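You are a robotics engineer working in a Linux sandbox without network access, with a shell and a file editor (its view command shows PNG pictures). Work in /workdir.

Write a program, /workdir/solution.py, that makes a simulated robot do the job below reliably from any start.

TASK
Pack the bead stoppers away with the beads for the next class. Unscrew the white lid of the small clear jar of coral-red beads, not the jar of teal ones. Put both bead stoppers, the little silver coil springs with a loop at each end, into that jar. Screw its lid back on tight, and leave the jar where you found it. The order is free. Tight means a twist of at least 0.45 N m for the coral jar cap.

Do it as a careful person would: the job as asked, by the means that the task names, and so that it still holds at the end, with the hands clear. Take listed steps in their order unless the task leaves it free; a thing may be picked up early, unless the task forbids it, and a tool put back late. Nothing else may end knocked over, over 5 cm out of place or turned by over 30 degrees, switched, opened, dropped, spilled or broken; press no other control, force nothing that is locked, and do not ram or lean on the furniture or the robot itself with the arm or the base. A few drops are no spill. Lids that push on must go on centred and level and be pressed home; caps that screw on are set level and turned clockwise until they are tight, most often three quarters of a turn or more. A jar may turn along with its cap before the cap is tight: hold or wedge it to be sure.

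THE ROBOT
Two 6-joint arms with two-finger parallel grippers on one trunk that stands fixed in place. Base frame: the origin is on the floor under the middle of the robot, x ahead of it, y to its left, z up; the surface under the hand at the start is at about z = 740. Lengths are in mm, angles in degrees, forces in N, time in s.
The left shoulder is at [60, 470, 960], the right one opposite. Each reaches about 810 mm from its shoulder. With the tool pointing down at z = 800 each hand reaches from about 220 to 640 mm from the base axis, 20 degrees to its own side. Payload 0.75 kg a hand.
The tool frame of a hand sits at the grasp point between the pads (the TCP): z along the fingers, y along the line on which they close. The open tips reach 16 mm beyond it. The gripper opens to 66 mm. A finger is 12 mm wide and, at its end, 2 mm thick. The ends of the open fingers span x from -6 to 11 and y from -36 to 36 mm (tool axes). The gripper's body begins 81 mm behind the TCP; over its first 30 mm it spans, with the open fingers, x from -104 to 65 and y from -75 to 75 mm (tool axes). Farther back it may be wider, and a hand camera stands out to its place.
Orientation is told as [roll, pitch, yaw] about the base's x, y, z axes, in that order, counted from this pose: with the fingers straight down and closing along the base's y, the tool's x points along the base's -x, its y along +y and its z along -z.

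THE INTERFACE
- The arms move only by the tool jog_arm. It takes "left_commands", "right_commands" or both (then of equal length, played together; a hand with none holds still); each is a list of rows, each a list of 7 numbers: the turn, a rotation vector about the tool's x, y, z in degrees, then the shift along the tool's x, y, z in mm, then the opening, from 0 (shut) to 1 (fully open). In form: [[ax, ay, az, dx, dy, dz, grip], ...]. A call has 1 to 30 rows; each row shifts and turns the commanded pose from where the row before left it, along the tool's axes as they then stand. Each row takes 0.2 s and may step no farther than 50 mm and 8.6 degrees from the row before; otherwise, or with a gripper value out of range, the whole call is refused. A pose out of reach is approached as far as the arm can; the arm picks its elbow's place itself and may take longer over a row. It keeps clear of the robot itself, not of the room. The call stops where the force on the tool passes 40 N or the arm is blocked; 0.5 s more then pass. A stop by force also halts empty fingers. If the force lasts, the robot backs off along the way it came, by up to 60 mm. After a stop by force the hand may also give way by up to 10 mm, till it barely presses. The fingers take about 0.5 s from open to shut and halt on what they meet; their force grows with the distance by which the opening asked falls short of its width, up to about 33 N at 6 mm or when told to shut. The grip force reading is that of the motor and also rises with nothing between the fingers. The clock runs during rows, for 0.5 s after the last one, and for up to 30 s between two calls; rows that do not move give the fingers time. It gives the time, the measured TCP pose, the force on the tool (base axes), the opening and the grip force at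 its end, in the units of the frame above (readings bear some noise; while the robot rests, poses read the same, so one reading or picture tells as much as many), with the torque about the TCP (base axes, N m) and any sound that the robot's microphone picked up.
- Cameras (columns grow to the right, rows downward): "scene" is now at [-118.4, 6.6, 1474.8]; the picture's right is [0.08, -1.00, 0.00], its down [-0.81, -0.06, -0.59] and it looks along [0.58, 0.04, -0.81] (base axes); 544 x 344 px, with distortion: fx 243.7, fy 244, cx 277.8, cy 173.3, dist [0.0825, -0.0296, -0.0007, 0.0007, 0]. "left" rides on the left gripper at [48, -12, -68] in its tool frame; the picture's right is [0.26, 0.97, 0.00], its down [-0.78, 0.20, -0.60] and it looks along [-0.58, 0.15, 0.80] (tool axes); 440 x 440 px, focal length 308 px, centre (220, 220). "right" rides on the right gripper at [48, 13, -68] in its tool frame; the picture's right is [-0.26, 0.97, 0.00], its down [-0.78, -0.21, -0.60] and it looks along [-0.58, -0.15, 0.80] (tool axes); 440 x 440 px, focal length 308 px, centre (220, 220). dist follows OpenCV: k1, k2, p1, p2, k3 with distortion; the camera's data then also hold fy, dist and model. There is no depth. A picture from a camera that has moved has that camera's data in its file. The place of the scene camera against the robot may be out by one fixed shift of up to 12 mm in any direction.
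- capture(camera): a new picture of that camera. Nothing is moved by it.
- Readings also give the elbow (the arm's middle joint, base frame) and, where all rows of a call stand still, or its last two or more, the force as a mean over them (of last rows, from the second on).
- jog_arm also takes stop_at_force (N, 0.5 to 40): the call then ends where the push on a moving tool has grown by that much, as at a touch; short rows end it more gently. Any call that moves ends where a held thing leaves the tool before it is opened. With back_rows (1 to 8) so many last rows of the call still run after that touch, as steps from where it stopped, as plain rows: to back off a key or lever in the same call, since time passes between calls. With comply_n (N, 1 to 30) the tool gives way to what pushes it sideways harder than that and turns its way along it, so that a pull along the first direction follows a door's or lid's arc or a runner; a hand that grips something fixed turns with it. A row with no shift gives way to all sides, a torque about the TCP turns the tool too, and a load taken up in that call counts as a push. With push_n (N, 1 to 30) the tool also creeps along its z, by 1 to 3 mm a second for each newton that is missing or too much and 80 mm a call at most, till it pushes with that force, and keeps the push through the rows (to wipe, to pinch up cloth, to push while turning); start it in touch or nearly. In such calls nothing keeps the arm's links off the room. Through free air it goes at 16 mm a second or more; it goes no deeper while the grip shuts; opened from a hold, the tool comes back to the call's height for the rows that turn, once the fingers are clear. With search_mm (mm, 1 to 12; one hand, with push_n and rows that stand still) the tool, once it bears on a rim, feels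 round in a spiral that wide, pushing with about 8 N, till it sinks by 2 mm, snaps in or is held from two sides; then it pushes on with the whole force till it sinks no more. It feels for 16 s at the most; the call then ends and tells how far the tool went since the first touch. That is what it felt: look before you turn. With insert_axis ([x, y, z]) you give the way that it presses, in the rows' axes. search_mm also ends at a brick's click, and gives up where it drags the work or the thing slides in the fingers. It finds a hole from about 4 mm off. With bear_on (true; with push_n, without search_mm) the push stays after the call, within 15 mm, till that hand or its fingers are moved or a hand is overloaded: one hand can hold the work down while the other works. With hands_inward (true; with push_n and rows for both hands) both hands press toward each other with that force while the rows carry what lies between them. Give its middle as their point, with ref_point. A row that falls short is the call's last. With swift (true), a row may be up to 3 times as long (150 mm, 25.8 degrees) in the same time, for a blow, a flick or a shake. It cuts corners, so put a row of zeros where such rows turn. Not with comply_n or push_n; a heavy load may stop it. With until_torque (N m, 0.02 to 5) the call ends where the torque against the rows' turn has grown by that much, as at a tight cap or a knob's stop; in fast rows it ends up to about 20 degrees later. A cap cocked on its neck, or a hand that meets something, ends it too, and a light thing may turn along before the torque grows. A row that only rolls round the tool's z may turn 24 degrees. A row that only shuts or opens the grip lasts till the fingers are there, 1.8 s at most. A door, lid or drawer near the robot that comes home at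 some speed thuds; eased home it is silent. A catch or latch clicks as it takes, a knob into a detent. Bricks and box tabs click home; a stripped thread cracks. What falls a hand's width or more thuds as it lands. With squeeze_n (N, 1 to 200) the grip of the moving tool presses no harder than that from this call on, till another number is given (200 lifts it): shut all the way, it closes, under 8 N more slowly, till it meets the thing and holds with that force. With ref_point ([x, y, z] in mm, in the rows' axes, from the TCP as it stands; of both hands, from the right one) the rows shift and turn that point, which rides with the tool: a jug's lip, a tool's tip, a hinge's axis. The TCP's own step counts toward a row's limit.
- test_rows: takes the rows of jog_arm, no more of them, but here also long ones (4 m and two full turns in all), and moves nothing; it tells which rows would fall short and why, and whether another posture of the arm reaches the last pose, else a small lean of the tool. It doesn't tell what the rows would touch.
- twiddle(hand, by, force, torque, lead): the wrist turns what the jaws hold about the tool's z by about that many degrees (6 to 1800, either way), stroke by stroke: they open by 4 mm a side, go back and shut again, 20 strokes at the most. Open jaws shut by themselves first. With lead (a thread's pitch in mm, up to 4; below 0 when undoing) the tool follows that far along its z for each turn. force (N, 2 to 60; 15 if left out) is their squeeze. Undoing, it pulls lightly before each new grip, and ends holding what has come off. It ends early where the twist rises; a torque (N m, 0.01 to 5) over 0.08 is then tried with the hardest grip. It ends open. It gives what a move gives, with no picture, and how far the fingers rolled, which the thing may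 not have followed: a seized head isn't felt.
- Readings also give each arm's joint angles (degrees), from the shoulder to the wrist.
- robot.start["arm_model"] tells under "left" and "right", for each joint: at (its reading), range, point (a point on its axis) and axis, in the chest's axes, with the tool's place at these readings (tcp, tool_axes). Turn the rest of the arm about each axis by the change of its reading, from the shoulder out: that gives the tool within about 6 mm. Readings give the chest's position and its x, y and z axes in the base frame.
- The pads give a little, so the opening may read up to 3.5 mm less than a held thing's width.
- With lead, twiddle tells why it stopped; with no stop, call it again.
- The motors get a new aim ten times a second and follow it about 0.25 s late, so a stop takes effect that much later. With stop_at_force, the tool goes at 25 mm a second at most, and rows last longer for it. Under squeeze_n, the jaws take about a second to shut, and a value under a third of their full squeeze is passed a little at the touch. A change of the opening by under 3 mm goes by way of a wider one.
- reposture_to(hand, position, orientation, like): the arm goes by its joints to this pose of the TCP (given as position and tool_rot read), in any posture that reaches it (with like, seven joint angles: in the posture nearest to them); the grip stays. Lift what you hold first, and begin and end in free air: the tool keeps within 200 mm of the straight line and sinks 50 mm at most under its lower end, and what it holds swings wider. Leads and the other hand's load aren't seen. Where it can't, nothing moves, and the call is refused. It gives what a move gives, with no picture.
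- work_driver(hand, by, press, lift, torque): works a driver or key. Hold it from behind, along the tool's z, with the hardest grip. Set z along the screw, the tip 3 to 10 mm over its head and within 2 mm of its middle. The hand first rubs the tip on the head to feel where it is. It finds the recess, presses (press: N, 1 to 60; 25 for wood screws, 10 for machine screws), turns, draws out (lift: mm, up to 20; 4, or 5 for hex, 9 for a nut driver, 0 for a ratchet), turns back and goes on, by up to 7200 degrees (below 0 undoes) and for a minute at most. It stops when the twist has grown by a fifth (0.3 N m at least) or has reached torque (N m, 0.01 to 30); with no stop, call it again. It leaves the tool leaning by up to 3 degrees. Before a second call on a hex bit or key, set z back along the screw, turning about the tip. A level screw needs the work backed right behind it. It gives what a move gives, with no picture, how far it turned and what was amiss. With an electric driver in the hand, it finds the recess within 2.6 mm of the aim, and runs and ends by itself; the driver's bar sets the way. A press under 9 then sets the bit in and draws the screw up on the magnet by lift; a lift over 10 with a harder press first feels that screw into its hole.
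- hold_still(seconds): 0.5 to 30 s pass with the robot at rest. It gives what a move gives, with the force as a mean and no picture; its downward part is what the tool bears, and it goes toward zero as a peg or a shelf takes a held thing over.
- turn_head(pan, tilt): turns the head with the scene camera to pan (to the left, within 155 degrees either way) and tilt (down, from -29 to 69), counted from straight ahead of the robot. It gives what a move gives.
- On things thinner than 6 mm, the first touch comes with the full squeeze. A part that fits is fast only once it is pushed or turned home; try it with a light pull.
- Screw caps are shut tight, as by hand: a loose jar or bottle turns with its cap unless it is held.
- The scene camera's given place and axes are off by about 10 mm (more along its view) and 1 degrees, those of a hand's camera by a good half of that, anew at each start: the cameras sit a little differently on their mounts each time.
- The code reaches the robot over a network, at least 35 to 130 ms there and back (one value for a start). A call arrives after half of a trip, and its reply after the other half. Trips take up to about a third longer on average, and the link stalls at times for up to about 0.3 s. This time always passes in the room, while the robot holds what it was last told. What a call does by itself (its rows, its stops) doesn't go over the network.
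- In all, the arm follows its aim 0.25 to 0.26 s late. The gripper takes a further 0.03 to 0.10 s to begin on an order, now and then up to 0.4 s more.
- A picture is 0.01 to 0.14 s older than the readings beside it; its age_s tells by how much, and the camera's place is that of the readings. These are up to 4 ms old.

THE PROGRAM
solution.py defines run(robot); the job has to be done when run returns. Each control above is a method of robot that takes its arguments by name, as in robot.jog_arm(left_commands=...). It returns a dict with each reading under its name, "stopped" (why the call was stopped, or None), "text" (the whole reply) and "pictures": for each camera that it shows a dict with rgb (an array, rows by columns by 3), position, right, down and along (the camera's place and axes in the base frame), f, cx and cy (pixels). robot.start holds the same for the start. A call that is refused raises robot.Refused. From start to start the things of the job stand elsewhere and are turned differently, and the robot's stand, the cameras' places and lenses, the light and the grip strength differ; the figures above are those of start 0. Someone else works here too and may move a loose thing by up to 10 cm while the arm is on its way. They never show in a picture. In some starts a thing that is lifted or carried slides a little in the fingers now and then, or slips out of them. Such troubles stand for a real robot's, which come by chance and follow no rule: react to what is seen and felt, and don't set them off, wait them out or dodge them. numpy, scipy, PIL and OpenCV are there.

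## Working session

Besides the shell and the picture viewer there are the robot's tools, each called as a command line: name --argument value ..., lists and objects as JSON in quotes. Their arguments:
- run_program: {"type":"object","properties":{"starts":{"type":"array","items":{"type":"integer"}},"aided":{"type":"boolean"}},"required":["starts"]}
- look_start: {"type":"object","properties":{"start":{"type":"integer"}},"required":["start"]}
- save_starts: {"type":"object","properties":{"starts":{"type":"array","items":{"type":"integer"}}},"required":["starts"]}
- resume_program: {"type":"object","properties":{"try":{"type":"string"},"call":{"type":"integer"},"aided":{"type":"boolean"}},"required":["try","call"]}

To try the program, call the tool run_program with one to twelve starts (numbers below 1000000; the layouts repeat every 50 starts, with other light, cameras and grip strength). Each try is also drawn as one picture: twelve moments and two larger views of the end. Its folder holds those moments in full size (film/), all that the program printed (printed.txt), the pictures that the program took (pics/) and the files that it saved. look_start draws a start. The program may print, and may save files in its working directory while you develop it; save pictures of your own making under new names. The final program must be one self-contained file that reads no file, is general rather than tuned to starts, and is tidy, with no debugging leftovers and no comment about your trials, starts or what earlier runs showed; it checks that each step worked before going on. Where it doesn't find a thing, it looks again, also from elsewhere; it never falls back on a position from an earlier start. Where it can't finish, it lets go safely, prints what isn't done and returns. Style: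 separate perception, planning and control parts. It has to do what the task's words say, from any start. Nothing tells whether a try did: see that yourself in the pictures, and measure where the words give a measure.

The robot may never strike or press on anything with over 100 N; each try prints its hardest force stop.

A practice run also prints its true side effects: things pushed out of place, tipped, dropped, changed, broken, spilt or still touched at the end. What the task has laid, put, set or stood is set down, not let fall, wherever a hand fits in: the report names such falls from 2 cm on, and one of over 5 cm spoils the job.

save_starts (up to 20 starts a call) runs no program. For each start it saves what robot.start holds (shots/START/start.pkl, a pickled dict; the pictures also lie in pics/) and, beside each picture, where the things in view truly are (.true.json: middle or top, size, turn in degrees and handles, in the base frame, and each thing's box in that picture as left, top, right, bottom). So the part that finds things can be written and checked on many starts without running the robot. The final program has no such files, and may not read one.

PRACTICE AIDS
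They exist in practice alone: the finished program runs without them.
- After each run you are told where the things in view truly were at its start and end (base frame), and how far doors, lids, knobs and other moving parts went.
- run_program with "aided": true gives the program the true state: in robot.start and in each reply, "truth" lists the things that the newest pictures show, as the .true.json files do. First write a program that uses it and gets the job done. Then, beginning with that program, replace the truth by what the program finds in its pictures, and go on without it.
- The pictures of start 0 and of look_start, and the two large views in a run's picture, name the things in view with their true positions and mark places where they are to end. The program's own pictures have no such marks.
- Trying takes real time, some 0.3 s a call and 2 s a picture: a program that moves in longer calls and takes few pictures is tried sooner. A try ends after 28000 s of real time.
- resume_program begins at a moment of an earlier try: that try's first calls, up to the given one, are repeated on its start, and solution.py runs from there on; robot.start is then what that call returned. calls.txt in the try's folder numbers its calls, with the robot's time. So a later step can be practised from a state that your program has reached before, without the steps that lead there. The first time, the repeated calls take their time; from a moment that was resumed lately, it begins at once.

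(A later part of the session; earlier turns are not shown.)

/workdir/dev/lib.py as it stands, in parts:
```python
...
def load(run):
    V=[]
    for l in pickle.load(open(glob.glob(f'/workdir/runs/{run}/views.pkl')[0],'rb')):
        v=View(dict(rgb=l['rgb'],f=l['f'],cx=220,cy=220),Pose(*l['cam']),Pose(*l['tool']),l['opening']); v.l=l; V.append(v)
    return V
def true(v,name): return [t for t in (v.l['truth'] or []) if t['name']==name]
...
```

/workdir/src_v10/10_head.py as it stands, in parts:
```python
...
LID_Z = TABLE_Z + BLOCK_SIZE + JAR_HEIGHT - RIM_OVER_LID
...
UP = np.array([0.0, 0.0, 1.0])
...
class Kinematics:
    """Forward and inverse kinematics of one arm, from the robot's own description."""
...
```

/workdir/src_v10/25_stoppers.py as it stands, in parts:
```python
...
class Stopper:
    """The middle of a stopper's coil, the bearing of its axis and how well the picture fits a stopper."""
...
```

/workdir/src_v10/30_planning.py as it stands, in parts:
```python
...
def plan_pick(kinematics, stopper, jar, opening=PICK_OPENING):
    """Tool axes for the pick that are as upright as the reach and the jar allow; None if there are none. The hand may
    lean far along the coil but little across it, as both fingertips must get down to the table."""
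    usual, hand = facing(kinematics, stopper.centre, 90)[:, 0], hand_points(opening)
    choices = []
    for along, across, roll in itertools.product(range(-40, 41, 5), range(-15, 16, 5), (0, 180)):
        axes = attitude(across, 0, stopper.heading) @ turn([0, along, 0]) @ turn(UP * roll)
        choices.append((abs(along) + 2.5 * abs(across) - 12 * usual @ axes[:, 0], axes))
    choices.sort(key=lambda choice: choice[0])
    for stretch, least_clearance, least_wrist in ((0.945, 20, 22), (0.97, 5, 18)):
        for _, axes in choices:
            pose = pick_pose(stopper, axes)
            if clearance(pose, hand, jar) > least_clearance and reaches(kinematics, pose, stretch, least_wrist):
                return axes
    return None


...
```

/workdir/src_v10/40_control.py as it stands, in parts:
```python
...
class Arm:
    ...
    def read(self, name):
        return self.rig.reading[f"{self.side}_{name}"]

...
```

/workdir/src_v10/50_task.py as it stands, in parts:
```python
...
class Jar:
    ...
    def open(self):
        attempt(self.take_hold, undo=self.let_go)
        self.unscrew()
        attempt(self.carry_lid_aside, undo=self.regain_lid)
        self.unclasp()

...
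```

```bash
cd /workdir && cat dev/t_low.py dev/lib.py && ls shots | wc -l && ls dev && sed -n 300,600p <(cat src/30_planning.py src/50_task.py)
```

```text
from lib import *
import os
# the low way from many pick poses, on paper
rng=np.random.default_rng(0); out=[]
for st in sorted(os.listdir('/workdir/shots'),key=int)[:20]:
    S=pickle.load(open(f'/workdir/shots/{st}/start.pkl','rb')); K=Kinematics(S,'left')
    th=json.load(open(glob.glob(f'/workdir/shots/{st}/pics/*scene.true.json')[0]))['things']
    jar=np.array([t for t in th if t['name']=='coral jar cap'][0]['centre'])
    mount=Pose(S['left_position'],attitude(*S['left_tool_rot'])).inverse()@stated_camera(S['pictures']['left'])
    front=plan_view(K,mount,jar-UP*30,200)
    if front is None: continue
    for k in range(5):
        c=np.r_[jar[0]+rng.uniform(-110,130),jar[1]+rng.uniform(-60,420),744.7]
        s=Stopper(c,rng.uniform(0,360),1); ax=plan_pick(K,s,jar)
        if ax is None: continue
        p=pick_pose(s,ax); p=p.shifted(UP*(CARRY_Z-p.p[2])); q=K.posture(p)
        path=plan_low_way(K,q,front,jar) or K.sweep(q,K.posture(front),1); P=np.array([K.forward(x).p for x in path]); hand=hand_points(25)
        cl=min(clearance(K.forward(x),hand,jar) for x in path)
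        low=min(K.forward(x).outward(hand)[:,2].min() for x in path)-TABLE_Z
        dq=np.abs(np.diff(np.array([q]+path),axis=0)).max(0)
        out.append((*(c-jar)[:2],len(path),cl,low,P[:,0].min()-jar[0],np.abs(np.diff(P[:,2])).max() if len(P)>1 else 0,min(x[4] for x in path),min(x[2] for x in path),dq[3]))
O=np.array(out); print('dx dy rows clearance lowest minx dz/row wrist elbow dforearm'); print(np.percentile(O,[0,10,50,90,100],axis=0)); print(O[O[:,3]<=35])
import sys,pickle,json,time,glob
exec(''.join(open('/workdir/src/'+f).read() for f in ('10_head.py','20_perception.py','25_stoppers.py','30_planning.py')))
np.set_printoptions(suppress=True,linewidth=200,precision=1)
def load(run):
    V=[]
    for l in pickle.load(open(glob.glob(f'/workdir/runs/{run}/views.pkl')[0],'rb')):
        v=View(dict(rgb=l['rgb'],f=l['f'],cx=220,cy=220),Pose(*l['cam']),Pose(*l['tool']),l['opening']); v.l=l; V.append(v)
    return V
def true(v,name): return [t for t in (v.l['truth'] or []) if t['name']==name]
def circle(c,r,n=60):
    a=np.linspace(0,2*np.pi,n,endpoint=False); return c+r*np.c_[np.cos(a),np.sin(a),0*a]
def pic(v,pts=(),sc=2,crop=None):
    im=cv2.resize(v.rgb.astype(np.uint8),None,fx=sc,fy=sc,interpolation=cv2.INTER_CUBIC)
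    for P,col in zip(pts,[(0,160,0),(0,0,255),(255,0,255),(0,200,200)]*3):
        for u in np.atleast_2d(v.project(P)): cv2.circle(im,tuple(np.round((u+.5)*sc-.5).astype(int)),1,col,-1)
    return im if crop is None else im[int(crop[1]*sc):int(crop[3]*sc),int(crop[0]*sc):int(crop[2]*sc)]
def show(ims,cols):
    ims=list(ims)
    while len(ims)%cols: ims.append(0*ims[0])
    cv2.imwrite('/workdir/pics/m.png',np.vstack([np.hstack(ims[i:i+cols]) for i in range(0,len(ims),cols)])[...,::-1])
40
calls.py
cams.pkl
change.pkl
crops.py
dbg.py
ev.sh
exp1.py
exp2.py
exp3.py
exp4.py
fingerfit.py
fingerfit2.py
fric.pkl
lib.py
lidset.pkl
lidset2.pkl
mk_lidset.py
mk_lidset2.py
model30.py
mont.py
pnp.py
probe_break.py
probe_close.py
probe_curve.py
probe_lib.py
probe_none.py
probe_state.py
probe_up.py
sheet.py
st_rows.npy
t1.py
t2.py
t3.py
t4.py
t5.py
t6.py
t_a.py
t_b.py
t_bead.py
t_c.py
t_c90.py
t_cap.py
t_cap2.py
t_cap3.py
t_carry.py
t_change.py
t_change_data.py
t_cover.py
t_cover2.py
t_d.py
t_depth.py
t_depth2.py
t_drop.py
t_e.py
t_edge.py
t_edge2.py
t_f.py
t_find.py
t_fric.py
t_fric2.py
t_fric3.py
t_fric4.py
t_hard.py
t_id.py
t_land.py
t_lidall.py
t_liddrop.py
t_lids.py
t_lidset.py
t_low.py
t_near.py
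t_over.py
t_peek.py
t_pinch.py
t_plan.py
t_press.py
t_reachmap.py
t_relay.py
t_scene.py
t_settle.sh
t_side.py
t_sing.py
t_st.py
t_st2.py
t_st3.py
t_st4.py
t_sweep.py
t_x.py
trace.py
vw.py
    def mark_mouth(self, centre):
        """While the lid is on and easy to see, note where the jar is for the posture that will fill it. Where the lid
        doesn't stand out from what lies behind it, look from higher or lower."""
        left, places = self.left, list(IN_SIGHT)
        self.release_pitch = plan_release_pitch(left.kinematics, centre)
        for _ in range(7):
            left.swing(Pose.placing(places[0], centre, left.lean @ facing(left.kinematics, centre, self.release_pitch)))
            lid = find_lid(left.look(), Lid(centre), (6, 30, 2.5), tilt_spread=2)
            if lid is None:
                places.append(places.pop(0))
                continue
            expected, centre = centre, left.level_by(lid).centre
            if np.linalg.norm(centre - expected) < 5:
                self.mouth = Mark(left, centre)
                left.swing(self.front_pose)
                return
        left.swing(self.front_pose)
        raise LostSight("the left camera gets no clear view of the lid")

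    def inspect(self):
        """See from the front where the open jar stands now; gives that view and where the beads are in it."""
        left = self.left
        expected = self.front.recall(self.drift) - UP * BEADS_UNDER_LID
        for _ in range(3):
            pose = self.front_pose.shifted(self.drift)
            left.swing(pose)
            left.settle(pose, 2.5)
            view = left.look()
            beads = locate_beads(view, expected, 130)
            if beads is not None:
                surprise = np.linalg.norm(beads - expected)
                self.drift, expected = self.drift + beads - expected, beads
                if surprise < 8:
                    return view, beads
        raise Failure("the open jar is no longer in sight")

    # --- The left hand on the jar ------------------------------------------------------------------------------------

    def go_beside(self, centre):
        """Bring the left hand level with the jar, short of it; gives the lid as seen from there."""
        left = self.left
        grip = plan_jar_grip(left.kinematics, centre)
        left.swing(grip.advanced(-115).shifted(UP * 25))
        left.settle(grip.advanced(-80), 4)
        guess = nearest_beads(left.look(), centre - UP * BEADS_UNDER_LID) + UP * BEADS_UNDER_LID
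        if np.linalg.norm(guess - centre) > 100:
            raise LostSight("the jar isn't in front of the left hand")
        left.settle(plan_jar_grip(left.kinematics, guess).advanced(-75), 8)
        return left.level_by(see_lid(left, Lid(guess), 25))

    def hold_closed(self, centre):
        left = self.left
        lid = self.go_beside(centre)
        for back, within in ((24, 2.0), (0, 1.5)):
            left.settle(plan_jar_grip(left.kinematics, lid.centre).advanced(-back), within, step=12)
            lid = left.level_by(see_lid(left, lid, 7))
        self.clasp(lid.centre)
        self.seat = see_lid(left, lid, 5).seen_from(left.pose)
        self.side = Mark(left, left.pose.outward(self.seat.centre))
        beads = locate_beads_beside(left.look(), self.side.centre - UP * BEADS_UNDER_LID)
        self.seat_over_beads = None if beads is None else self.side.centre - beads

    def hold_open(self):
        left = self.left
        self.inspect()
        centre = self.side.recall(self.drift)
        grip = plan_jar_grip(left.kinematics, centre)
        left.swing(grip.advanced(-115).shifted(UP * 25))
        for back, within in ((65, 4.0), (24, 1.5)):
            left.settle(grip.advanced(-back), within)
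        centre = self.centre_by_beads(centre)
        self.clasp(centre)
        self.note_seat(centre)

    def centre_by_beads(self, guess):
        """The middle of the closed lid, going by the beads before the left hand; the guess if they don't tell."""
        if self.seat_over_beads is None:
            return guess
        beads = locate_beads_beside(self.left.look(), guess - self.seat_over_beads)
        return guess if beads is None else beads + self.seat_over_beads

    def note_seat(self, guess):
        """Note how high and how deep the jar lies in the left hand; sideways the fingers centre it."""
        centre = self.left.pose.inward(self.centre_by_beads(guess))
        self.seat = Lid([centre[0], self.seat.centre[1], centre[2]], self.seat.axis)

    def clasp(self, centre):
        left = self.left
        grip = plan_jar_grip(left.kinematics, centre)
        left.settle(grip, 1.3, step=8)
        if np.linalg.norm((left.pose.p - grip.p) * [1, 1, 0.6]) > 5:
            raise LostSight("the left hand doesn't get round the jar")
        left.set_grip(0)
        if abs(left.opening - 2 * JAR_RADIUS) > 7:
            raise LostSight("the left hand missed the jar")

    def unclasp(self):
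        """If the left hand is beside the jar, open it and draw it back."""
        left = self.left
        held = left.pose
        if held.p[2] < LID_Z and held.R[2, 2] > -0.4:
            left.set_grip(FULL_OPENING)
            left.move(held.advanced(-65), step=12)
            left.move(held.advanced(-115).shifted(UP * 50))

    # --- The right hand on the lid -----------------------------------------------------------------------------------

    def grip_lid(self, lid, roll):
        """Take the lid from above, with the wrist at that roll."""
        right = self.right
        if np.linalg.norm(right.pose.p - lid.centre) > 60:
            right.swing(Pose(lid.centre + UP * 70, facing(right.kinematics, lid.centre, 90)))
            lid = right.level_by(see_lid(right, lid, 35))
        right.roll(roll - right.joints[5], pace=20)
        for _ in range(3):
            right.settle(plan_lid_grip(right.pose, lid).advanced(-24), 2.0, step=10)
            lid = see_lid(right, lid, 10)
            grip = plan_lid_grip(right.pose, lid)
            right.settle(grip.advanced(-18), 1.2, step=5)
            right.move(grip, step=4, pressing=True)
            if right.pose.p[2] < grip.p[2] + 7:
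                break
        else:
            raise LostSight("the right fingers land on top of the lid")
        lid = see_lid(right, lid, 6)
        right.settle(plan_lid_grip(right.pose, lid), 1.2)
        right.set_grip(0)
        if abs(right.opening - 2 * LID_RADIUS) > 5:
            raise LostSight("the right hand missed the lid")
        return lid

    def let_go_of_lid(self, height):
        self.right.set_grip(FULL_OPENING)
        self.right.move(self.right.pose.advanced(-height), step=8)

    def regrip_lid(self, roll):
        lid = LID_IN_HAND.carried_by(self.right.pose)
        self.let_go_of_lid(20)
        attempt(lambda: self.grip_lid(lid, roll), undo=lambda: self.let_go_of_lid(20))

    def check_lid_held(self):
        if not self.right.holding:
            raise LostSight("the lid has slipped out of the right hand")

    def lid_in_hand(self):
        """The held lid in the right hand's frame."""
        right = self.right
        self.check_lid_held()
        lid = find_lid(right.look(), LID_IN_HAND.carried_by(right.pose), 12, tilt_spread=10)
        return lid.seen_from(right.pose) if lid else LID_IN_HAND

    def find_fallen_lid(self):
        """Look for the lid on the jar, then on the table under the right hand's way."""
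        right, (x, y, _) = self.right, self.centre
        survey = plan_survey((x - 60, x + 80), (y - 130, y - 270, y - 410), TABLE_Z + LID_HEIGHT / 2, right.pose.p)
        for point in [self.centre, *survey]:
            view = right.look_at(point, 250)
            lid = view and find_lid(view, Lid(point), (100, 100, 10), least_support=0.86)
            if lid:
                return lid
        raise Failure("the lid has slipped out of the right hand and wasn't found again")

    def regain_lid(self):
        """Take up the lid that has slipped out of the right hand, while the left one holds the jar."""
        right = self.right
        right.rise()
        right.set_grip(FULL_OPENING)
        lid = self.find_fallen_lid()
        on_jar = lid.centre[2] > LID_Z - 25
        if not on_jar and not can_take_lid(right.kinematics, lid.centre, self.centre):
            raise Failure("the lid has fallen where the right hand can't get at it")
        attempt(lambda: self.grip_lid(lid, -ROLL_RANGE if on_jar else 0), undo=lambda: self.let_go_of_lid(65))
        if on_jar:
            self.unscrew()
        right.rise()

    def lid_over_seat(self, height):
        """The place at that height over the closed lid's, and the held lid: as the left camera sees it, or else by the
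        right hand's reckoning."""
        seat = self.seat.carried_by(self.left.pose)
        goal = Lid(seat.centre + seat.axis * height, seat.axis)
        for spread, tilt_spread in ((12, 3), (22, 7)):
            lid = find_lid(self.left.look(), goal, spread, tilt_spread, least_support=0.68)
            if lid:
                return goal, lid
        lid = self.lid_in_hand().carried_by(self.right.pose)
        return goal, Lid(seat.centre + lid.centre - self.centre, lid.axis)

    def lid_lies_at(self, height, within):
        goal, lid = self.lid_over_seat(height)
        return abs(lid.centre[2] - goal.centre[2]) < within and angle_between(lid.axis, goal.axis) < 4

    def shift(self, shift):
        """Set the closed jar, which the right hand holds by its lid, down a little to one side."""
        right = self.right
        start = right.pose
        right.settle(start.shifted(UP * 5), 2, step=3)
        right.settle(start.shifted(UP * 5 + shift), 1.5, step=5)
        right.move(start.shifted(shift - UP * 2), step=2, pressing=True)

    # --- Opening -----------------------------------------------------------------------------------------------------

    def open(self):
        attempt(self.take_hold, undo=self.let_go)
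        self.unscrew()
        attempt(self.carry_lid_aside, undo=self.regain_lid)
        self.unclasp()

    def take_hold(self):
        """Get the jar into the left hand and its lid into the right one; shift it first if it is too far for that."""
        left, right = self.left, self.right
        from_afar = self.find()
        from_side = self.go_beside(from_afar).centre
        shift = plan_jar_shift(left.kinematics, from_side, left.lean)
        left.move(left.pose.advanced(-40).shifted(UP * 25))
        if shift.any():
            found = self.grip_lid(Lid(from_afar), 0).centre
            self.home = found if self.home is None else self.home
            self.shift(shift)
            self.let_go_of_lid(60)
            right.stand_aside(from_afar)
        self.mark_front(from_afar + shift)
        self.mark_mouth(from_side + shift)
        self.hold_closed(from_side + shift)
        self.top = Mark(right, self.grip_lid(Lid(from_afar + shift), ROLL_RANGE).centre)
        self.home = self.top.centre if self.home is None else self.home

    def unscrew(self):
        """Turn the wrist back to its end and lift the lid. If that wasn't enough, go on with a light twist only."""
        right = self.right
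        self.lid_state = "loose"
        for most_torque in (3.0, 0.4, 0.4):
            right.roll(-ROLL_RANGE - right.joints[5], THREAD_PITCH, until_torque=most_torque)
            turned = right.pose
            right.move(turned.advanced(-11), step=3)
            goal, lid = self.lid_over_seat(13)
            if lid.centre[2] > goal.centre[2] - 6:
                self.lid_state = "off"
                return
            right.move(turned, step=3, pressing=True)
            self.regrip_lid(ROLL_RANGE)
        raise Failure("the lid doesn't come off")

    def carry_lid_aside(self):
        self.right.move(self.right.pose.shifted(UP * 20), step=10)
        self.right.stand_aside(self.centre)
        self.check_lid_held()

    # --- Closing -----------------------------------------------------------------------------------------------------

    def close(self):
        attempt(self.hold_open, undo=self.unclasp)
        for _ in range(3):
            attempt(self.seat_lid, undo=self.regain_lid)
            if self.screw_on():
                self.put_home()
                return
            self.unscrew()
            self.note_seat(self.left.pose.outward(self.seat.centre))
        raise Failure("the lid doesn't go on straight")

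    def seat_lid(self):
        """Bring the lid over the jar, line it up by the left camera and set it on the neck."""
        right = self.right
        centre = self.top.recall(self.drift)
        if np.linalg.norm(right.pose.p - centre) > 60:
            over = Pose(centre + UP * 35, facing(right.kinematics, centre, 90))
            right.swing_joints(np.r_[right.kinematics.posture(right.as_read(over))[:5], -ROLL_RANGE])
        in_hand = self.lid_in_hand()
        right.settle(plan_lid_grip(right.pose, Lid(centre + UP * 15), in_hand), 2, step=8)
        for search_width in (3.0, 4.5, 6.0, 8.0):
            if self.lower_lid(self.line_up_lid(in_hand), search_width):
                break
            right.move(right.pose.shifted(UP * 8), step=3)
            self.note_seat(self.left.pose.outward(self.seat.centre))
        else:
            raise Failure("the lid doesn't sit on the neck")
        self.lid_state = "loose"
        in_hand = self.lid_in_hand()
        if np.linalg.norm(in_hand.centre[:2]) > 2.5 or angle_between(in_hand.axis, LID_IN_HAND.axis) > 4:
            right.roll(20, THREAD_PITCH)
            self.regrip_lid(-ROLL_RANGE)

    def line_up_lid(self, in_hand):
        """Bring the lid level and 11 mm over its closed place; gives the shift that is still missing."""
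        right = self.right
        for tries_left in reversed(range(5)):
            self.check_lid_held()
            goal, lid = self.lid_over_seat(11)
            miss = goal.centre - lid.centre
            if not tries_left or np.linalg.norm(miss[:2]) < 0.9 and angle_between(lid.axis, goal.axis) < 1.5:
                return miss
            target = Lid(right.pose.outward(in_hand.centre) + miss, goal.axis)
            right.settle(plan_lid_grip(right.pose, target, Lid(in_hand.centre, right.pose.R.T @ lid.axis)), 0.9, step=5)

    def lower_lid(self, miss, search_width):
        """Lower the lined-up lid, feeling round if it lands on the rim; tells whether it sits on the neck."""
        right = self.right
        right.move(right.pose.shifted(miss - UP * 11), step=2, pressing=True)
        if self.lid_lies_at(SEATED_HEIGHT, 2.0):
            return True
```

```bash
cd /workdir/dev && cat t_cover2.py; cat t_reachmap.py | head -40; python3 - <<'E'
import glob,json,os
print(sorted(os.listdir('/workdir/shots'),key=int))
f=glob.glob('/workdir/shots/35/pics/*scene.true.json') or glob.glob('/workdir/shots/*/pics/*scene.true.json')
print(json.load(open(f[0]))['things'])
E
```

```text
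from lib import *
from multiprocessing import Pool
S=pickle.load(open('/workdir/shots/0/start.pkl','rb')); K={s:Kinematics(S,s) for s in ('left','right')}
def cat(a):
    jar,p,h=a; s=Stopper(p,h,1)
    if np.abs(p-jar)[:2].max()<38: return '   ####   '
    for side,c in (('left','Ll'),('right','Rr')):
        ax=plan_pick(K[side],s,jar); k=c[0]
        if ax is None:
            d=plan_draw(K[side],p,jar); k=c[1]; ax=None if d is None else d[0]
        if ax is not None:
            q=K[side].posture(pick_pose(s,ax)); return f"{k}{q[3]:4.0f}{q[4]:4.0f}"+('*' if abs(q[4])<20 else ' ')
    return '    ..    '
if __name__=='__main__':
    jar=np.array([float(sys.argv[1]),float(sys.argv[2]),LID_Z]); rng=np.random.default_rng(0)
    xs=np.arange(100,-151,-25); ys=np.arange(125,-126,-25)
    with Pool(2) as P: R=P.map(cat,[(jar,np.array([jar[0]+x,jar[1]+y,744.7]),rng.uniform(0,180)) for x in xs for y in ys],4)
    print(jar,'y from',ys[0],'to',ys[-1])
    for x,row in zip(xs,np.array(R).reshape(len(xs),-1)): print(f'{x:5d}','|'.join(row))
from lib import *
S=pickle.load(open('/workdir/shots/0/start.pkl','rb')); K={s:Kinematics(S,s) for s in ('left','right')}
for n in range(40):
    T=[t for f in glob.glob(f'/workdir/shots/{n}/pics/*.true.json') for t in (lambda j: j if isinstance(j,list) else j.get('things',j.get('truth')))(json.load(open(f)))]
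    def c(t): return np.array(t.get('centre',t.get('middle')))
    jar=[c(t) for t in T if t['name']=='coral bead jar'][0]*[1,1,0]+UP*LID_Z
    st={tuple(c(t)):t['yaw'] for t in T if 'stopper' in t['name']}
    out=''
    for p,h in st.items():
        s=Stopper(p,h,1); t=time.time(); a=plan_pick(K['left'],s,jar)
        out+=f" r{np.linalg.norm((s.centre-K['left'].shoulder)[:2]):.0f} "+(f"al{np.degrees(np.arcsin(a[2,0])):.0f} ac{np.degrees(np.arcsin(a[2,1])):.0f}" if a is not None else f"DRAW {plan_draw(K['left'],s.centre,jar)[1]}")+f' {time.time()-t:.1f}s |'
    if 'DRAW' in out or out.count('ac0')+out.count('ac-0')<2: print(n,jar[:2],out)
['0', '1', '2', '3', '4', '5', '6', '7', '8', '9', '10', '11', '12', '13', '14', '15', '16', '17', '18', '19', '20', '21', '22', '23', '24', '25', '26', '27', '28', '29', '30', '31', '32', '33', '34', '35', '36', '37', '38', '39']
[{'name': 'coral bead jar', 'centre': [400.0, -200.0, 836.0], 'size': [56.0, 56.0, 72.0], 'yaw': -90.0, 'tilt': 0, 'foot_top_z': [800.0, 872.0], 'box': [329, 157, 348, 173]}, {'name': 'spring bead stopper', 'centre': [364.0, 71.0, 745.0], 'size': [36.0, 16.0, 10.0], 'yaw': 128.0, 'tilt': 0, 'foot_top_z': [740.0, 750.0]}, {'name': 'spring bead stopper', 'centre': [457.0, -26.0, 745.0], 'size': [36.0, 16.0, 10.0], 'yaw': 41.0, 'tilt': 0, 'foot_top_z': [740.0, 750.0]}, {'name': 'coral jar cap', 'centre': [400.0, -200.0, 869.0], 'size': [57.0, 57.0, 11.0], 'yaw': -90.0, 'tilt': 0, 'foot_top_z': [864.0, 875.0], 'box': [332, 147, 350, 161]}, {'name': 'acrylic block', 'centre': [400.0, -200.0, 770.0], 'size': [60.0, 60.0, 60.0], 'yaw': -90.0, 'tilt': 0, 'foot_top_z': [740.0, 800.0], 'box': [325, 161, 346, 183]}, {'name': 'silver band ring', 'centre': [550.0, 0.0, 742.0], 'size': [27.0, 27.0, 6.0], 'yaw': -90.0, 'tilt':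 0, 'foot_top_z': [739.0, 745.0]}, {'name': 'silver signet ring', 'centre': [550.0, -40.0, 744.0], 'size': [29.0, 28.0, 9.0], 'yaw': -90.0, 'tilt': 0, 'foot_top_z': [739.0, 748.0]}, {'name': 'repair dish', 'centre': [590.0, 110.0, 752.0], 'size': [110.0, 110.0, 24.0], 'yaw': -90.0, 'tilt': 0, 'foot_top_z': [740.0, 764.0], 'box': [245, 126, 269, 144]}]
```

```bash
cd /workdir/dev && cat > t_ac.py <<'E'
from lib import *
from multiprocessing import Pool
S=pickle.load(open('/workdir/shots/0/start.pkl','rb')); K={s:Kinematics(S,s) for s in ('left','right')}
src=open('/workdir/src/30_planning.py').read()
ns=dict(globals()); exec(src.replace('range(-15, 16, 5)','range(-10, 11, 5)'),ns)
def desc(pp,pd,s,jar):
    a=pp(K['left'],s,jar)
    if a is not None: return f"al{np.degrees(np.arcsin(a[2,0])):4.0f} ac{np.degrees(np.arcsin(a[2,1])):4.0f}"
    d=pd(K['left'],s.centre,jar)
    if d is not None: return f"DRAW al{np.degrees(np.arcsin(d[0][2,0])):.0f} ac{np.degrees(np.arcsin(d[0][2,1])):.0f}"
    a=pp(K['right'],s,jar)
    return 'RIGHT' if a is not None else 'NONE'
def one(n):
    T=[t for f in glob.glob(f'/workdir/shots/{n}/pics/*.true.json') for t in json.load(open(f))['things']]
    jar=[np.array(t['centre']) for t in T if t['name']=='coral bead jar'][0]*[1,1,0]+UP*LID_Z
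    st={tuple(t['centre']):t['yaw'] for t in T if 'stopper' in t['name']}
    out=[]
    for p,h in st.items():
        s=Stopper(np.array(p),h,1)
        a,b=desc(plan_pick,plan_draw,s,jar),desc(ns['plan_pick'],ns['plan_draw'],s,jar)
        out.append((n,np.linalg.norm((s.centre-K['left'].shoulder)[:2]).round(),a,b))
    return out
if __name__=='__main__':
    with Pool(4) as P: R=P.map(one,range(40))
    for r in sum(R,[]):
        if 'ac  -0' not in r[2] and 'ac   0' not in r[2] or r[2]!=r[3]: print(r)
E
time python3 t_ac.py
```

```text
(8, np.float64(597.0), 'al   0 ac  10', 'al   0 ac  10')
(14, np.float64(627.0), 'al  -5 ac  15', 'al  25 ac -10')
(33, np.float64(627.0), 'al  -5 ac -15', 'al -10 ac -10')
(35, np.float64(635.0), 'al  -0 ac  15', 'DRAW al-20 ac0')
(38, np.float64(602.0), 'al   0 ac  10', 'al   0 ac  10')
real	0m4.932s
user	0m8.556s
sys	0m0.184s
```

```bash
cd /workdir && sed -i 's/range(-15, 16, 5)/range(-10, 11, 5)/' src/30_planning.py && ./build.sh src/50_task.py dev/dbg.py dev/trace.py && cat dev/ev.sh && cat dev/trace.py
```

```text
1921 solution.py
#!/bin/sh
# events of a run
for d in /workdir/runs/$1_start*; do echo "== ${d##*/}"; grep -E '!!|##|RAISED|FAILED|way NONE|track None|lid_lies_at False|regrip| shift|put_in False|tighten|pick  op|metal' $d/trace.txt | grep -v 'torque grew' | sed -E 's/; the commanded.* F/ F/; s/ op .* v/ v/' | awk '/ metal /{m=m" "int($3); next} {print} END{print "metal" m}' | cut -c1-${2:-190}; done


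import functools as _ft, traceback as _tb
_RIG = []
_ri = Rig.__init__
def _rinit(self, robot): _ri(self, robot); _RIG.append(self)
Rig.__init__ = _rinit
def _short(r):
    if isinstance(r, Lid): return f"lid{r.centre} ax{r.axis[:2]*57.3} s{r.support:.2f}"
    if isinstance(r, Stopper): return f"st{r.centre} h{r.heading} s{r.score:.2f}"
    if isinstance(r, View): return ''
    if isinstance(r, (tuple, list)): return ' '.join(_short(x) for x in r)
    if isinstance(r, np.ndarray): return str(r) if r.size <= 3 else f"mid{r[:24].mean(0)}"
    return f"{r:.2f}" if isinstance(r, (float, np.floating)) else str(r)
_F = open('trace.txt', 'w')
def note(*a): print(*a, file=_F, flush=True)
def _wrap(name, fn):
    @_ft.wraps(fn)
    def w(*a, **k):
        rig = _RIG[0]
        try: r = fn(*a, **k)
        except Failure as e:
            if not getattr(e, 'told', 0): e.told = 1; note(f"{rig.reading['time']:.0f}", name, 'RAISED', e, f"v{len(LOG)-1}", trs(rig))
            raise
        note(f"{rig.reading['time']:.0f}", name, '' if r is None else _short(r), f"op {rig.reading['left_opening']}/{rig.reading['right_opening']} v{len(LOG)-1}", f"drift{a[0].drift}" if name == 'inspect' else '',
             trs(rig) if name in ('inspect', 'lid_over_seat', 'hold_closed', 'pick', 'lid_in_hand') else '')
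        return r
    return w
for _c in (Jar, Picker, Job):
    for _n, _f in list(vars(_c).items()):
        if callable(_f) and _n not in ('__init__', 'holds_stopper', 'guesses', 'search', 'look_at', 'undone', 'unclasp', 'let_go', 'let_go_of_lid', 'home_in'): setattr(_c, _n, _wrap(_n, _f))
see_lid = _wrap('see_lid', see_lid); changed_area = _wrap('metal', changed_area)
_settle = Arm.settle
def _s(self, target, within=1.2, *a, **k):
    t, n = self.rig.reading['time'], len(CALLS); r = _settle(self, target, within, *a, **k)
    note(f"   {self.side[0]} settle<{within} n{len(CALLS)-n} miss{self.pose.p-target.p} q{self.joints[1:3]}", '' if r else 'FAILED'); return r
Arm.settle = _s
_play = Arm.play
_OP = {}
def _p(self, rows, **o):
    r = _play(self, rows, **o); R = self.rig.reading
    if r: note(f"   !! {self.side} {R['time']} {r[:90]} F{self.read('ft_force')} T{self.read('ft_torque')} q{self.joints}")
    if len(rows) == 1 and rows[0][2] and abs(rows[0][2]) < 1.01: note('   twist', self.read('ft_torque')[2], round(self.joints[5], 1))
    for s in ('left', 'right'):
        g = self.grip if s == self.side else _OP.get(s, (1, 0))[0]
        if s in _OP and _OP[s][0] == g == 0 and abs(_OP[s][1] - R[s + '_opening']) > 0.6: note(f"   ## {s} opening {_OP[s][1]} -> {R[s + '_opening']} at {R['time']} pos {R[s + '_position']}")
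        _OP[s] = (g, R[s + '_opening'])
    snd = [l for l in R['text'].split('\n') if _re.search('sound|thud|click|crack|heard|microphone', l)]
    if snd: note('   ## sound', R['time'], snd)
    return r
Arm.play = _p
_rp = Arm.reposture
def _r(self, joints):
    t = self.rig.reading['time']; q = self.joints; _rp(self, joints); note(f"   {'!!' if np.abs(self.joints - q).max() > 1.2 else ''} reposture {self.side} {t} -> {self.rig.reading['time']} moved {self.joints - q}")
Arm.reposture = _r
_low = plan_low_way
def plan_low_way(k, j, t, jar):
    r = _low(k, j, t, jar); note('   low way', 'NONE' if r is None else f'{len(r)} rows clearance {min(clearance(k.forward(q), hand_points(PICK_OPENING), jar) for q in r):.0f}', k.forward(j).p); return r
_track = track_stopper
def track_stopper(view, guess, spread):
    r = _track(view, guess, spread); note('   track', _short(r), r and view.tool.inward(r.centre), f"v{len(LOG)-1}"); return r
_run = run
def run(robot):
    try: _run(robot)
    finally: dump()
```

run_program --starts '[214,233,235,264,283,285]' --aided true

```text
start 214: the program ran to its end; ended at 424 s after 264 calls; force stops 0; side effects: none; picture: runs/054_start214/film.png
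truly, at the start (base frame, mm): coral bead jar middle [450.0, -200.0, 836.0], turned -90.0 degrees; spring bead stopper middle [407.0, -23.0, 745.0], turned -98.0 degrees; spring bead stopper middle [529.0, 54.0, 745.0], turned 67.0 degrees; coral jar cap middle [450.0, -200.0, 869.0], turned -90.0 degrees; acrylic block middle [450.0, -200.0, 770.0], turned -90.0 degrees; oval resin pendant middle [630.0, -220.0, 742.0], turned -90.0 degrees; round resin pendant middle [630.0, -160.0, 742.0], turned -90.0 degrees; silver signet ring middle [600.0, -40.0, 744.0], turned -90.0 degrees; silver band ring middle [600.0, 0.0, 742.0], turned -90.0 degrees
truly, at the end (base frame, mm): coral bead jar middle [451.0, -198.0, 836.0], turned -87.0 degrees; spring bead stopper middle [441.0, -200.0, 841.0], turned -88.0 degrees; spring bead stopper middle [451.0, -205.0, 839.0], turned -56.0 degrees; coral jar cap middle [451.0, -198.0, 869.0], turned -27.0 degrees; acrylic block middle [450.0, -200.0, 770.0], turned -90.0 degrees; oval resin pendant middle [630.0, -220.0, 742.0], turned -90.0 degrees; round resin pendant middle [630.0, -160.0, 742.0], turned -90.0 degrees; silver signet ring middle [600.0, -40.0, 744.0], turned -90.0 degrees; silver band ring middle [600.0, 0.0, 742.0], turned -90.0 degrees; tool drawer middle [504.0, 42.0, 637.0], slid to 0.0 (shut 0.0, open 340.0); silver bangle middle [670.0, -20.0, 743.0], turned -90.0 degrees; repair dish middle [640.0, 110.0, 752.0], turned -90.0 degrees; hand mirror middle [685.0, -365.0, 746.0], turned 0.0 degrees; cleaner start key middle [764.0, 44.0, 783.0], slid to -0.0 (shut 0.0, open 2.0); lamp timer key middle [860.0, -210.0, 826.0], slid to -0.0 (shut 0.0, open 2.0); packing drawer middle [504.0, -487.0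, 637.0], slid to 0.0 (shut 0.0, open 340.0)
truly, parts that move: packing drawer slides from 0 (shut) to 340 (open) mm: 0 at the start, 0 to 0 on the way, 0 at the end; tool drawer slides from 0 (shut) to 340 (open) mm: 0 at the start, 0 to 0 on the way, 0 at the end; cleaner start key slides from 0 (shut) to 2 (open) mm: -0 at the start, -0 to -0 on the way, -0 at the end; bead scale tare button slides from 0 (shut) to 2 (open) mm: -0 at the start, -0 to -0 on the way, -0 at the end; lamp timer key slides from 0 (shut) to 2 (open) mm: -0 at the start, -0 to -0 on the way, -0 at the end; lamp tray slides from 0 (shut) to 100 (open) mm: 0 at the start, 0 to 0 on the way, 0 at the end; turntable key slides from 0 (shut) to 2 (open) mm: -0 at the start, -0 to -0 on the way, -0 at the end; 10 dollar key slides from 0 (shut) to 2 (open) mm: -0 at the start, -0 to -0 on the way, -0 at the end
Both stoppers are in the jar and its lid is tight.

start 233: the program ran to its end; ended at 395 s after 249 calls; force stops 0; side effects: none; picture: runs/054_start233/film.png
truly, at the start (base frame, mm): coral bead jar middle [450.0, -200.0, 836.0], turned -90.0 degrees; spring bead stopper middle [356.0, 129.0, 745.0], turned -10.0 degrees; spring bead stopper middle [524.0, 49.0, 745.0], turned 39.0 degrees; coral jar cap middle [450.0, -200.0, 869.0], turned -90.0 degrees; acrylic block middle [450.0, -200.0, 770.0], turned -90.0 degrees; silver band ring middle [600.0, 0.0, 742.0], turned -90.0 degrees
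truly, at the end (base frame, mm): coral bead jar middle [452.0, -199.0, 836.0], turned -87.0 degrees; spring bead stopper middle [449.0, -205.0, 839.0], turned -73.0 degrees; spring bead stopper middle [457.0, -194.0, 840.0], turned -34.0 degrees; coral jar cap middle [452.0, -199.0, 869.0], turned -25.0 degrees; acrylic block middle [450.0, -200.0, 770.0], turned -90.0 degrees; oval resin pendant middle [630.0, -220.0, 742.0], turned -90.0 degrees; silver signet ring middle [600.0, -40.0, 744.0], turned -90.0 degrees; round resin pendant middle [630.0, -160.0, 742.0], turned -90.0 degrees; silver band ring middle [600.0, 0.0, 742.0], turned -90.0 degrees; tool drawer middle [504.0, 42.0, 637.0], slid to 0.0 (shut 0.0, open 340.0); silver bangle middle [670.0, -20.0, 743.0], turned -90.0 degrees; repair dish middle [640.0, 110.0, 752.0], turned -90.0 degrees; hand mirror middle [685.0, -365.0, 746.0], turned 0.0 degrees; cleaner start key middle [764.0, 44.0, 783.0], slid to -0.0 (shut 0.0, open 2.0); lamp timer key middle [860.0, -210.0, 826.0], slid to -0.0 (shut 0.0, open 2.0); packing drawer middle [504.0, -487.0, 637.0], slid to 0.0 (shut 0.0, open 340.0)
truly, parts that move: tool drawer slides from 0 (shut) to 340 (open) mm: 0 at the start, 0 to 0 on the way, 0 at the end; cleaner start key slides from 0 (shut) to 2 (open) mm: -0 at the start, -0 to -0 on the way, -0 at the end; packing drawer slides from 0 (shut) to 340 (open) mm: 0 at the start, 0 to 0 on the way, 0 at the end; lamp timer key slides from 0 (shut) to 2 (open) mm: -0 at the start, -0 to -0 on the way, -0 at the end; lamp tray slides from 0 (shut) to 100 (open) mm: 0 at the start, 0 to 0 on the way, 0 at the end; bead scale tare button slides from 0 (shut) to 2 (open) mm: -0 at the start, -0 to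 -0 on the way, -0 at the end; reader OK key slides from 0 (shut) to 2 (open) mm: -0 at the start, -0 to -0 on the way, -0 at the end; cleaner lid turns from 0 (shut) to 100 (open) degrees: -0 at the start, -0 to -0 on the way, -0 at the end
Both stoppers are in the jar and its lid is tight.

start 235: the program ran to its end; ended at 373 s after 229 calls; force stops 0; side effects: none; picture: runs/054_start235/film.png
truly, at the start (base frame, mm): coral bead jar middle [400.0, -200.0, 836.0], turned -90.0 degrees; spring bead stopper middle [364.0, 71.0, 745.0], turned 128.0 degrees; spring bead stopper middle [457.0, -26.0, 745.0], turned 41.0 degrees; coral jar cap middle [400.0, -200.0, 869.0], turned -90.0 degrees; acrylic block middle [400.0, -200.0, 770.0], turned -90.0 degrees; oval resin pendant middle [580.0, -220.0, 742.0], turned -90.0 degrees; round resin pendant middle [580.0, -160.0, 742.0], turned -90.0 degrees; silver band ring middle [550.0, 0.0, 742.0], turned -90.0 degrees; silver signet ring middle [550.0, -40.0, 744.0], turned -90.0 degrees; repair dish middle [590.0, 110.0, 752.0], turned -90.0 degrees; hand mirror middle [635.0, -365.0, 746.0], turned 0.0 degrees
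truly, at the end (base frame, mm): coral bead jar middle [401.0, -201.0, 836.0], turned -88.0 degrees; spring bead stopper middle [403.0, -208.0, 840.0], turned 92.0 degrees; spring bead stopper middle [407.0, -196.0, 842.0], turned -56.0 degrees; coral jar cap middle [401.0, -201.0, 869.0], turned -29.0 degrees; acrylic block middle [400.0, -200.0, 770.0], turned -90.0 degrees; silver signet ring middle [550.0, -40.0, 744.0], turned -90.0 degrees; silver band ring middle [550.0, 0.0, 742.0], turned -90.0 degrees; oval resin pendant middle [580.0, -220.0, 742.0], turned -90.0 degrees; round resin pendant middle [580.0, -160.0, 742.0], turned -90.0 degrees; tool drawer middle [454.0, 42.0, 637.0], slid to 0.0 (shut 0.0, open 340.0); silver bangle middle [620.0, -20.0, 743.0], turned -90.0 degrees; repair dish middle [590.0, 110.0, 752.0], turned -90.0 degrees; hand mirror middle [635.0, -365.0, 746.0], turned 0.0 degrees; cleaner start key middle [714.0, 44.0, 783.0], slid to -0.0 (shut 0.0, open 2.0); packing drawer middle [454.0, -487.0, 637.0], slid to 0.0 (shut 0.0, open 340.0); bead dish middle [565.0, 260.0, 757.0], turned -90.0 degrees
truly, parts that move: tool drawer slides from 0 (shut) to 340 (open) mm: 0 at the start, 0 to 0 on the way, 0 at the end; bead scale tare button slides from 0 (shut) to 2 (open) mm: -0 at the start, -0 to -0 on the way, -0 at the end; packing drawer slides from 0 (shut) to 340 (open) mm: 0 at the start, 0 to 0 on the way, 0 at the end; 10 dollar key slides from 0 (shut) to 2 (open) mm: -0 at the start, -0 to -0 on the way, -0 at the end; lamp timer key slides from 0 (shut) to 2 (open) mm: -0 at the start, -0 to -0 on the way, -0 at the end; lamp tray slides from 0 (shut) to 100 (open) mm: 0 at the start, 0 to 0 on the way, 0 at the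 end; cleaner start key slides from 0 (shut) to 2 (open) mm: -0 at the start, -0 to -0 on the way, -0 at the end; turntable plate turns from 0 (shut) to 360 (open) degrees: -0 at the start, -0 to -0 on the way, -0 at the end
Both stoppers are in the jar and its lid is tight.

start 264: the program ran to its end; ended at 390 s after 234 calls; force stops 0; side effects: none; picture: runs/054_start264/film.png
truly, at the start (base frame, mm): coral bead jar middle [450.0, -200.0, 836.0], turned -90.0 degrees; spring bead stopper middle [407.0, -24.0, 745.0], turned -98.0 degrees; spring bead stopper middle [529.0, 54.0, 745.0], turned 67.0 degrees; coral jar cap middle [450.0, -200.0, 869.0], turned -90.0 degrees; acrylic block middle [450.0, -200.0, 770.0], turned -90.0 degrees
truly, at the end (base frame, mm): coral bead jar middle [452.0, -200.0, 836.0], turned -85.0 degrees; spring bead stopper middle [447.0, -190.0, 836.0], turned 94.0 degrees; spring bead stopper middle [457.0, -192.0, 838.0], turned -90.0 degrees; coral jar cap middle [452.0, -200.0, 869.0], turned -26.0 degrees; acrylic block middle [450.0, -200.0, 770.0], turned -90.0 degrees; silver signet ring middle [600.0, -40.0, 744.0], turned -90.0 degrees; oval resin pendant middle [630.0, -220.0, 742.0], turned -90.0 degrees; round resin pendant middle [630.0, -160.0, 742.0], turned -90.0 degrees; silver band ring middle [600.0, 0.0, 742.0], turned -90.0 degrees; tool drawer middle [504.0, 42.0, 637.0], slid to 0.0 (shut 0.0, open 340.0); silver bangle middle [670.0, -20.0, 743.0], turned -90.0 degrees; repair dish middle [640.0, 110.0, 752.0], turned -90.0 degrees; hand mirror middle [685.0, -365.0, 746.0], turned 0.0 degrees; cleaner start key middle [764.0, 44.0, 783.0], slid to -0.0 (shut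 0.0, open 2.0); lamp timer key middle [860.0, -210.0, 826.0], slid to -0.0 (shut 0.0, open 2.0); packing drawer middle [504.0, -487.0, 637.0], slid to 0.0 (shut 0.0, open 340.0)
truly, parts that move: tool drawer slides from 0 (shut) to 340 (open) mm: 0 at the start, 0 to 0 on the way, 0 at the end; cleaner start key slides from 0 (shut) to 2 (open) mm: -0 at the start, -0 to -0 on the way, -0 at the end; packing drawer slides from 0 (shut) to 340 (open) mm: 0 at the start, 0 to 0 on the way, 0 at the end; lamp timer key slides from 0 (shut) to 2 (open) mm: -0 at the start, -0 to -0 on the way, -0 at the end; lamp tray slides from 0 (shut) to 100 (open) mm: 0 at the start, 0 to 0 on the way, 0 at the end; bead scale tare button slides from 0 (shut) to 2 (open) mm: -0 at the start, -0 to -0 on the way, -0 at the end; turntable key slides from 0 (shut) to 2 (open) mm: -0 at the start, -0 to -0 on the way, -0 at the end; turntable plate turns from 0 (shut) to 360 (open) degrees: -0 at the start, -0 to -0 on the way, -0 at the end
Both stoppers are in the jar and its lid is tight.

start 283: the program ran to its end; ended at 389 s after 238 calls; force stops 0; side effects: none; picture: runs/054_start283/film.png
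truly, at the start (base frame, mm): coral bead jar middle [450.0, -200.0, 836.0], turned -90.0 degrees; spring bead stopper middle [356.0, 129.0, 745.0], turned -10.0 degrees; spring bead stopper middle [524.0, 49.0, 745.0], turned 39.0 degrees; coral jar cap middle [450.0, -200.0, 869.0], turned -90.0 degrees; acrylic block middle [450.0, -200.0, 770.0], turned -90.0 degrees
truly, at the end (base frame, mm): coral bead jar middle [450.0, -200.0, 836.0], turned -87.0 degrees; spring bead stopper middle [445.0, -205.0, 838.0], turned -83.0 degrees; spring bead stopper middle [440.0, -192.0, 840.0], turned -121.0 degrees; coral jar cap middle [450.0, -200.0, 869.0], turned -22.0 degrees; acrylic block middle [450.0, -200.0, 770.0], turned -90.0 degrees; silver signet ring middle [600.0, -40.0, 744.0], turned -90.0 degrees; oval resin pendant middle [630.0, -220.0, 742.0], turned -90.0 degrees; round resin pendant middle [630.0, -160.0, 742.0], turned -90.0 degrees; silver band ring middle [600.0, 0.0, 742.0], turned -90.0 degrees; tool drawer middle [504.0, 42.0, 637.0], slid to 0.0 (shut 0.0, open 340.0); silver bangle middle [670.0, -20.0, 743.0], turned -90.0 degrees; repair dish middle [640.0, 110.0, 752.0], turned -90.0 degrees; hand mirror middle [685.0, -365.0, 746.0], turned 0.0 degrees; cleaner start key middle [764.0, 44.0, 783.0], slid to -0.0 (shut 0.0, open 2.0); packing drawer middle [504.0, -487.0, 637.0], slid to 0.0 (shut 0.0, open 340.0); bead dish middle [615.0, 260.0, 757.0], turned -90.0 degrees
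truly, parts that move: packing drawer slides from 0 (shut) to 340 (open) mm: 0 at the start, 0 to 0 on the way, 0 at the end; tool drawer slides from 0 (shut) to 340 (open) mm: 0 at the start, 0 to 0 on the way, 0 at the end; cleaner start key slides from 0 (shut) to 2 (open) mm: -0 at the start, -0 to -0 on the way, -0 at the end; lamp timer key slides from 0 (shut) to 2 (open) mm: -0 at the start, -0 to -0 on the way, -0 at the end; lamp tray slides from 0 (shut) to 100 (open) mm: 0 at the start, 0 to 0 on the way, 0 at the end; 10 dollar key slides from 0 (shut) to 2 (open) mm: -0 at the start, -0 to -0 on the way, -0 at the end; 25 dollar key slides from 0 (shut) to 2 (open) mm: -0 at the start, -0 to -0 on the way, -0 at the end; bead scale tare button slides from 0 (shut) to 2 (open) mm: -0 at the start, -0 to -0 on the way, -0 at the end
Both stoppers are in the jar and its lid is tight.

start 285: the program ran to its end; ended at 365 s after 214 calls; force stops 0; side effects: none; picture: runs/054_start285/film.png
truly, at the start (base frame, mm): coral bead jar middle [400.0, -200.0, 836.0], turned -90.0 degrees; spring bead stopper middle [364.0, 71.0, 745.0], turned 128.0 degrees; spring bead stopper middle [457.0, -26.0, 745.0], turned 41.0 degrees; coral jar cap middle [400.0, -200.0, 869.0], turned -90.0 degrees; acrylic block middle [400.0, -200.0, 770.0], turned -90.0 degrees; silver band ring middle [550.0, 0.0, 742.0], turned -90.0 degrees; silver signet ring middle [550.0, -40.0, 744.0], turned -90.0 degrees; oval resin pendant middle [580.0, -220.0, 742.0], turned -90.0 degrees; round resin pendant middle [580.0, -160.0, 742.0], turned -90.0 degrees; repair dish middle [590.0, 110.0, 752.0], turned -90.0 degrees
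truly, at the end (base frame, mm): coral bead jar middle [401.0, -201.0, 836.0], turned -89.0 degrees; spring bead stopper middle [406.0, -204.0, 839.0], turned 129.0 degrees; spring bead stopper middle [392.0, -201.0, 834.0], turned 92.0 degrees; coral jar cap middle [401.0, -201.0, 869.0], turned -20.0 degrees; acrylic block middle [400.0, -200.0, 770.0], turned -90.0 degrees; silver signet ring middle [550.0, -40.0, 744.0], turned -90.0 degrees; silver band ring middle [550.0, 0.0, 742.0], turned -90.0 degrees; oval resin pendant middle [580.0, -220.0, 742.0], turned -90.0 degrees; round resin pendant middle [580.0, -160.0, 742.0], turned -90.0 degrees; tool drawer middle [454.0, 42.0, 637.0], slid to 0.0 (shut 0.0, open 340.0); silver bangle middle [620.0, -20.0, 743.0], turned -90.0 degrees; repair dish middle [590.0, 110.0, 752.0], turned -90.0 degrees; hand mirror middle [635.0, -365.0, 746.0], turned 0.0 degrees; cleaner start key middle [714.0, 44.0, 783.0], slid to -0.0 (shut 0.0, open 2.0); packing drawer middle [454.0, -487.0, 637.0], slid to 0.0 (shut 0.0, open 340.0); bead dish middle [565.0, 260.0, 757.0], turned -90.0 degrees
truly, parts that move: tool drawer slides from 0 (shut) to 340 (open) mm: 0 at the start, 0 to 0 on the way, 0 at the end; packing drawer slides from 0 (shut) to 340 (open) mm: 0 at the start, 0 to 0 on the way, 0 at the end; cleaner start key slides from 0 (shut) to 2 (open) mm: -0 at the start, -0 to -0 on the way, -0 at the end; lamp timer key slides from 0 (shut) to 2 (open) mm: -0 at the start, -0 to -0 on the way, -0 at the end; lamp tray slides from 0 (shut) to 100 (open) mm: 0 at the start, 0 to 0 on the way, 0 at the end; turntable key slides from 0 (shut) to 2 (open) mm: -0 at the start, -0 to -0 on the way, -0 at the end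; bead scale tare button slides from 0 (shut) to 2 (open) mm: -0 at the start, -0 to -0 on the way, -0 at the end; 10 dollar key slides from 0 (shut) to 2 (open) mm: -0 at the start, -0 to -0 on the way, -0 at the end
Both stoppers are in the jar and its lid is tight.
```

```bash
cd /workdir && ls runs | tail -8 && grep -n "range(-1[05], 1[16], 5)" src/30_planning.py && dev/ev.sh 054 170; grep -h "draw_nearer" runs/054_*/trace.txt | cut -c1-150; ./build.sh src/50_task.py && grep -c "truth" solution.py
```

```text
053_start185
053_start186
054_start214
054_start233
054_start235
054_start264
054_start283
054_start285
122:    for along, across, roll in itertools.product(range(-40, 41, 5), range(-10, 11, 5), (0, 180)):
== 054_start214
53 shift  v6  
   ## left opening 52.6 -> 52.0 at 122.4 pos [407.9, -190.2, 840.4]
   ## left opening 52.0 -> 52.7 at 131.6 pos [408.2, -190.6, 842.0]
   l settle<1.4 n4 miss[-1.2 -3.1  1.3] q[54.8 59.8] FAILED
   ## left opening 24.7 -> 24.0 at 175.1 pos [530.4, 44.3, 760.7]
   !! left 176.6 stopped in row 5 (left hand): the held thing left the tool F[-14.6, 13.6, 1.6] T[-0.23, -0.17, -0.01] q[42.8 56.3 58.9 -3.2 41.6  2.7]
   ## left opening 24.0 -> 0.0 at 176.6 pos [529.1, 46.0, 765.3]
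   ## left opening 16.1 -> 14.5 at 226.4 pos [515.5, 56.0, 756.9]
374 tighten 0.31 v44  
384 tighten 0.76 v45  
416 shift  v48  
metal 227 212
== 054_start233
47 shift  v6  
   ## left opening 52.8 -> 51.8 at 113.4 pos [431.9, -180.5, 845.5]
   track None None v28
225 pick  v28  ead jar[442, -189, 836]y-86t0 jar cap[534, -416, 911]y-152t1
345 tighten 0.41 v42  
353 tighten 0.76 v43  
388 shift  v46  
metal 343 180
== 054_start235
   track None None v19
118 pick  v19  ead jar[401, -199, 836]y-89t0 jar cap[496, -430, 905]y-159t0 stopper[464, 63, 745]y126t0 stopper[457, -26, 745]y41t0
   ## left opening 14.9 -> 14.2 at 151.7 pos [465.8, 66.9, 759.4]
   ## left opening 35.6 -> 34.9 at 206.7 pos [458.7, -18.0, 760.5]
   ## left opening 15.1 -> 14.4 at 249.0 pos [402.1, 37.3, 759.7]
330 tighten 0.44 v44  
340 tighten 0.80 v45  
365 shift  v48  
metal 281 218
== 054_start264
53 shift  v6  
   ## left opening 53.0 -> 52.2 at 123.0 pos [409.0, -190.4, 839.6]
   ## left opening 15.1 -> 14.4 at 269.7 pos [469.9, 98.8, 755.1]
348 tighten 0.40 v44  
357 tighten 0.76 v45  
383 shift  v48  
metal 165 229
== 054_start283
57 shift  v6  
   track None None v21
155 pick  v21  ead jar[439, -191, 836]y-89t0 jar cap[529, -416, 903]y-151t1 stopper[524, 49, 745]y39t0
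   ## left opening 14.9 -> 14.0 at 181.6 pos [390.3, 23.9, 757.7]
   low way NONE [390.7  23.7 804.6]
   low way NONE [528.6  34.9 806.9]
337 tighten 0.36 v41  
351 tighten 0.78 v42  
382 shift  v45  
metal 239 216
== 054_start285
   ## left opening 14.3 -> 8.7 at 246.7 pos [361.3, -112.6, 916.0]
   ## right opening 58.8 -> 56.6 at 288.0 pos [403.3, -203.9, 907.1]
318 tighten 0.38 v41  
326 tighten 0.76 v42  
356 shift  v45  
metal 316 368
188 draw_nearer [471.2  95.8 744.7] op 66.1/56.5 v24  
220 draw_nearer [404.4  49.4 744.7] op 66.2/58.8 v29  
240 draw_nearer [463.3 100.2 744.7] op 66.1/56.3 v30  
202 draw_nearer [403.9  47.8 744.7] op 65.9/58.8 v27  
1831 solution.py
0
```

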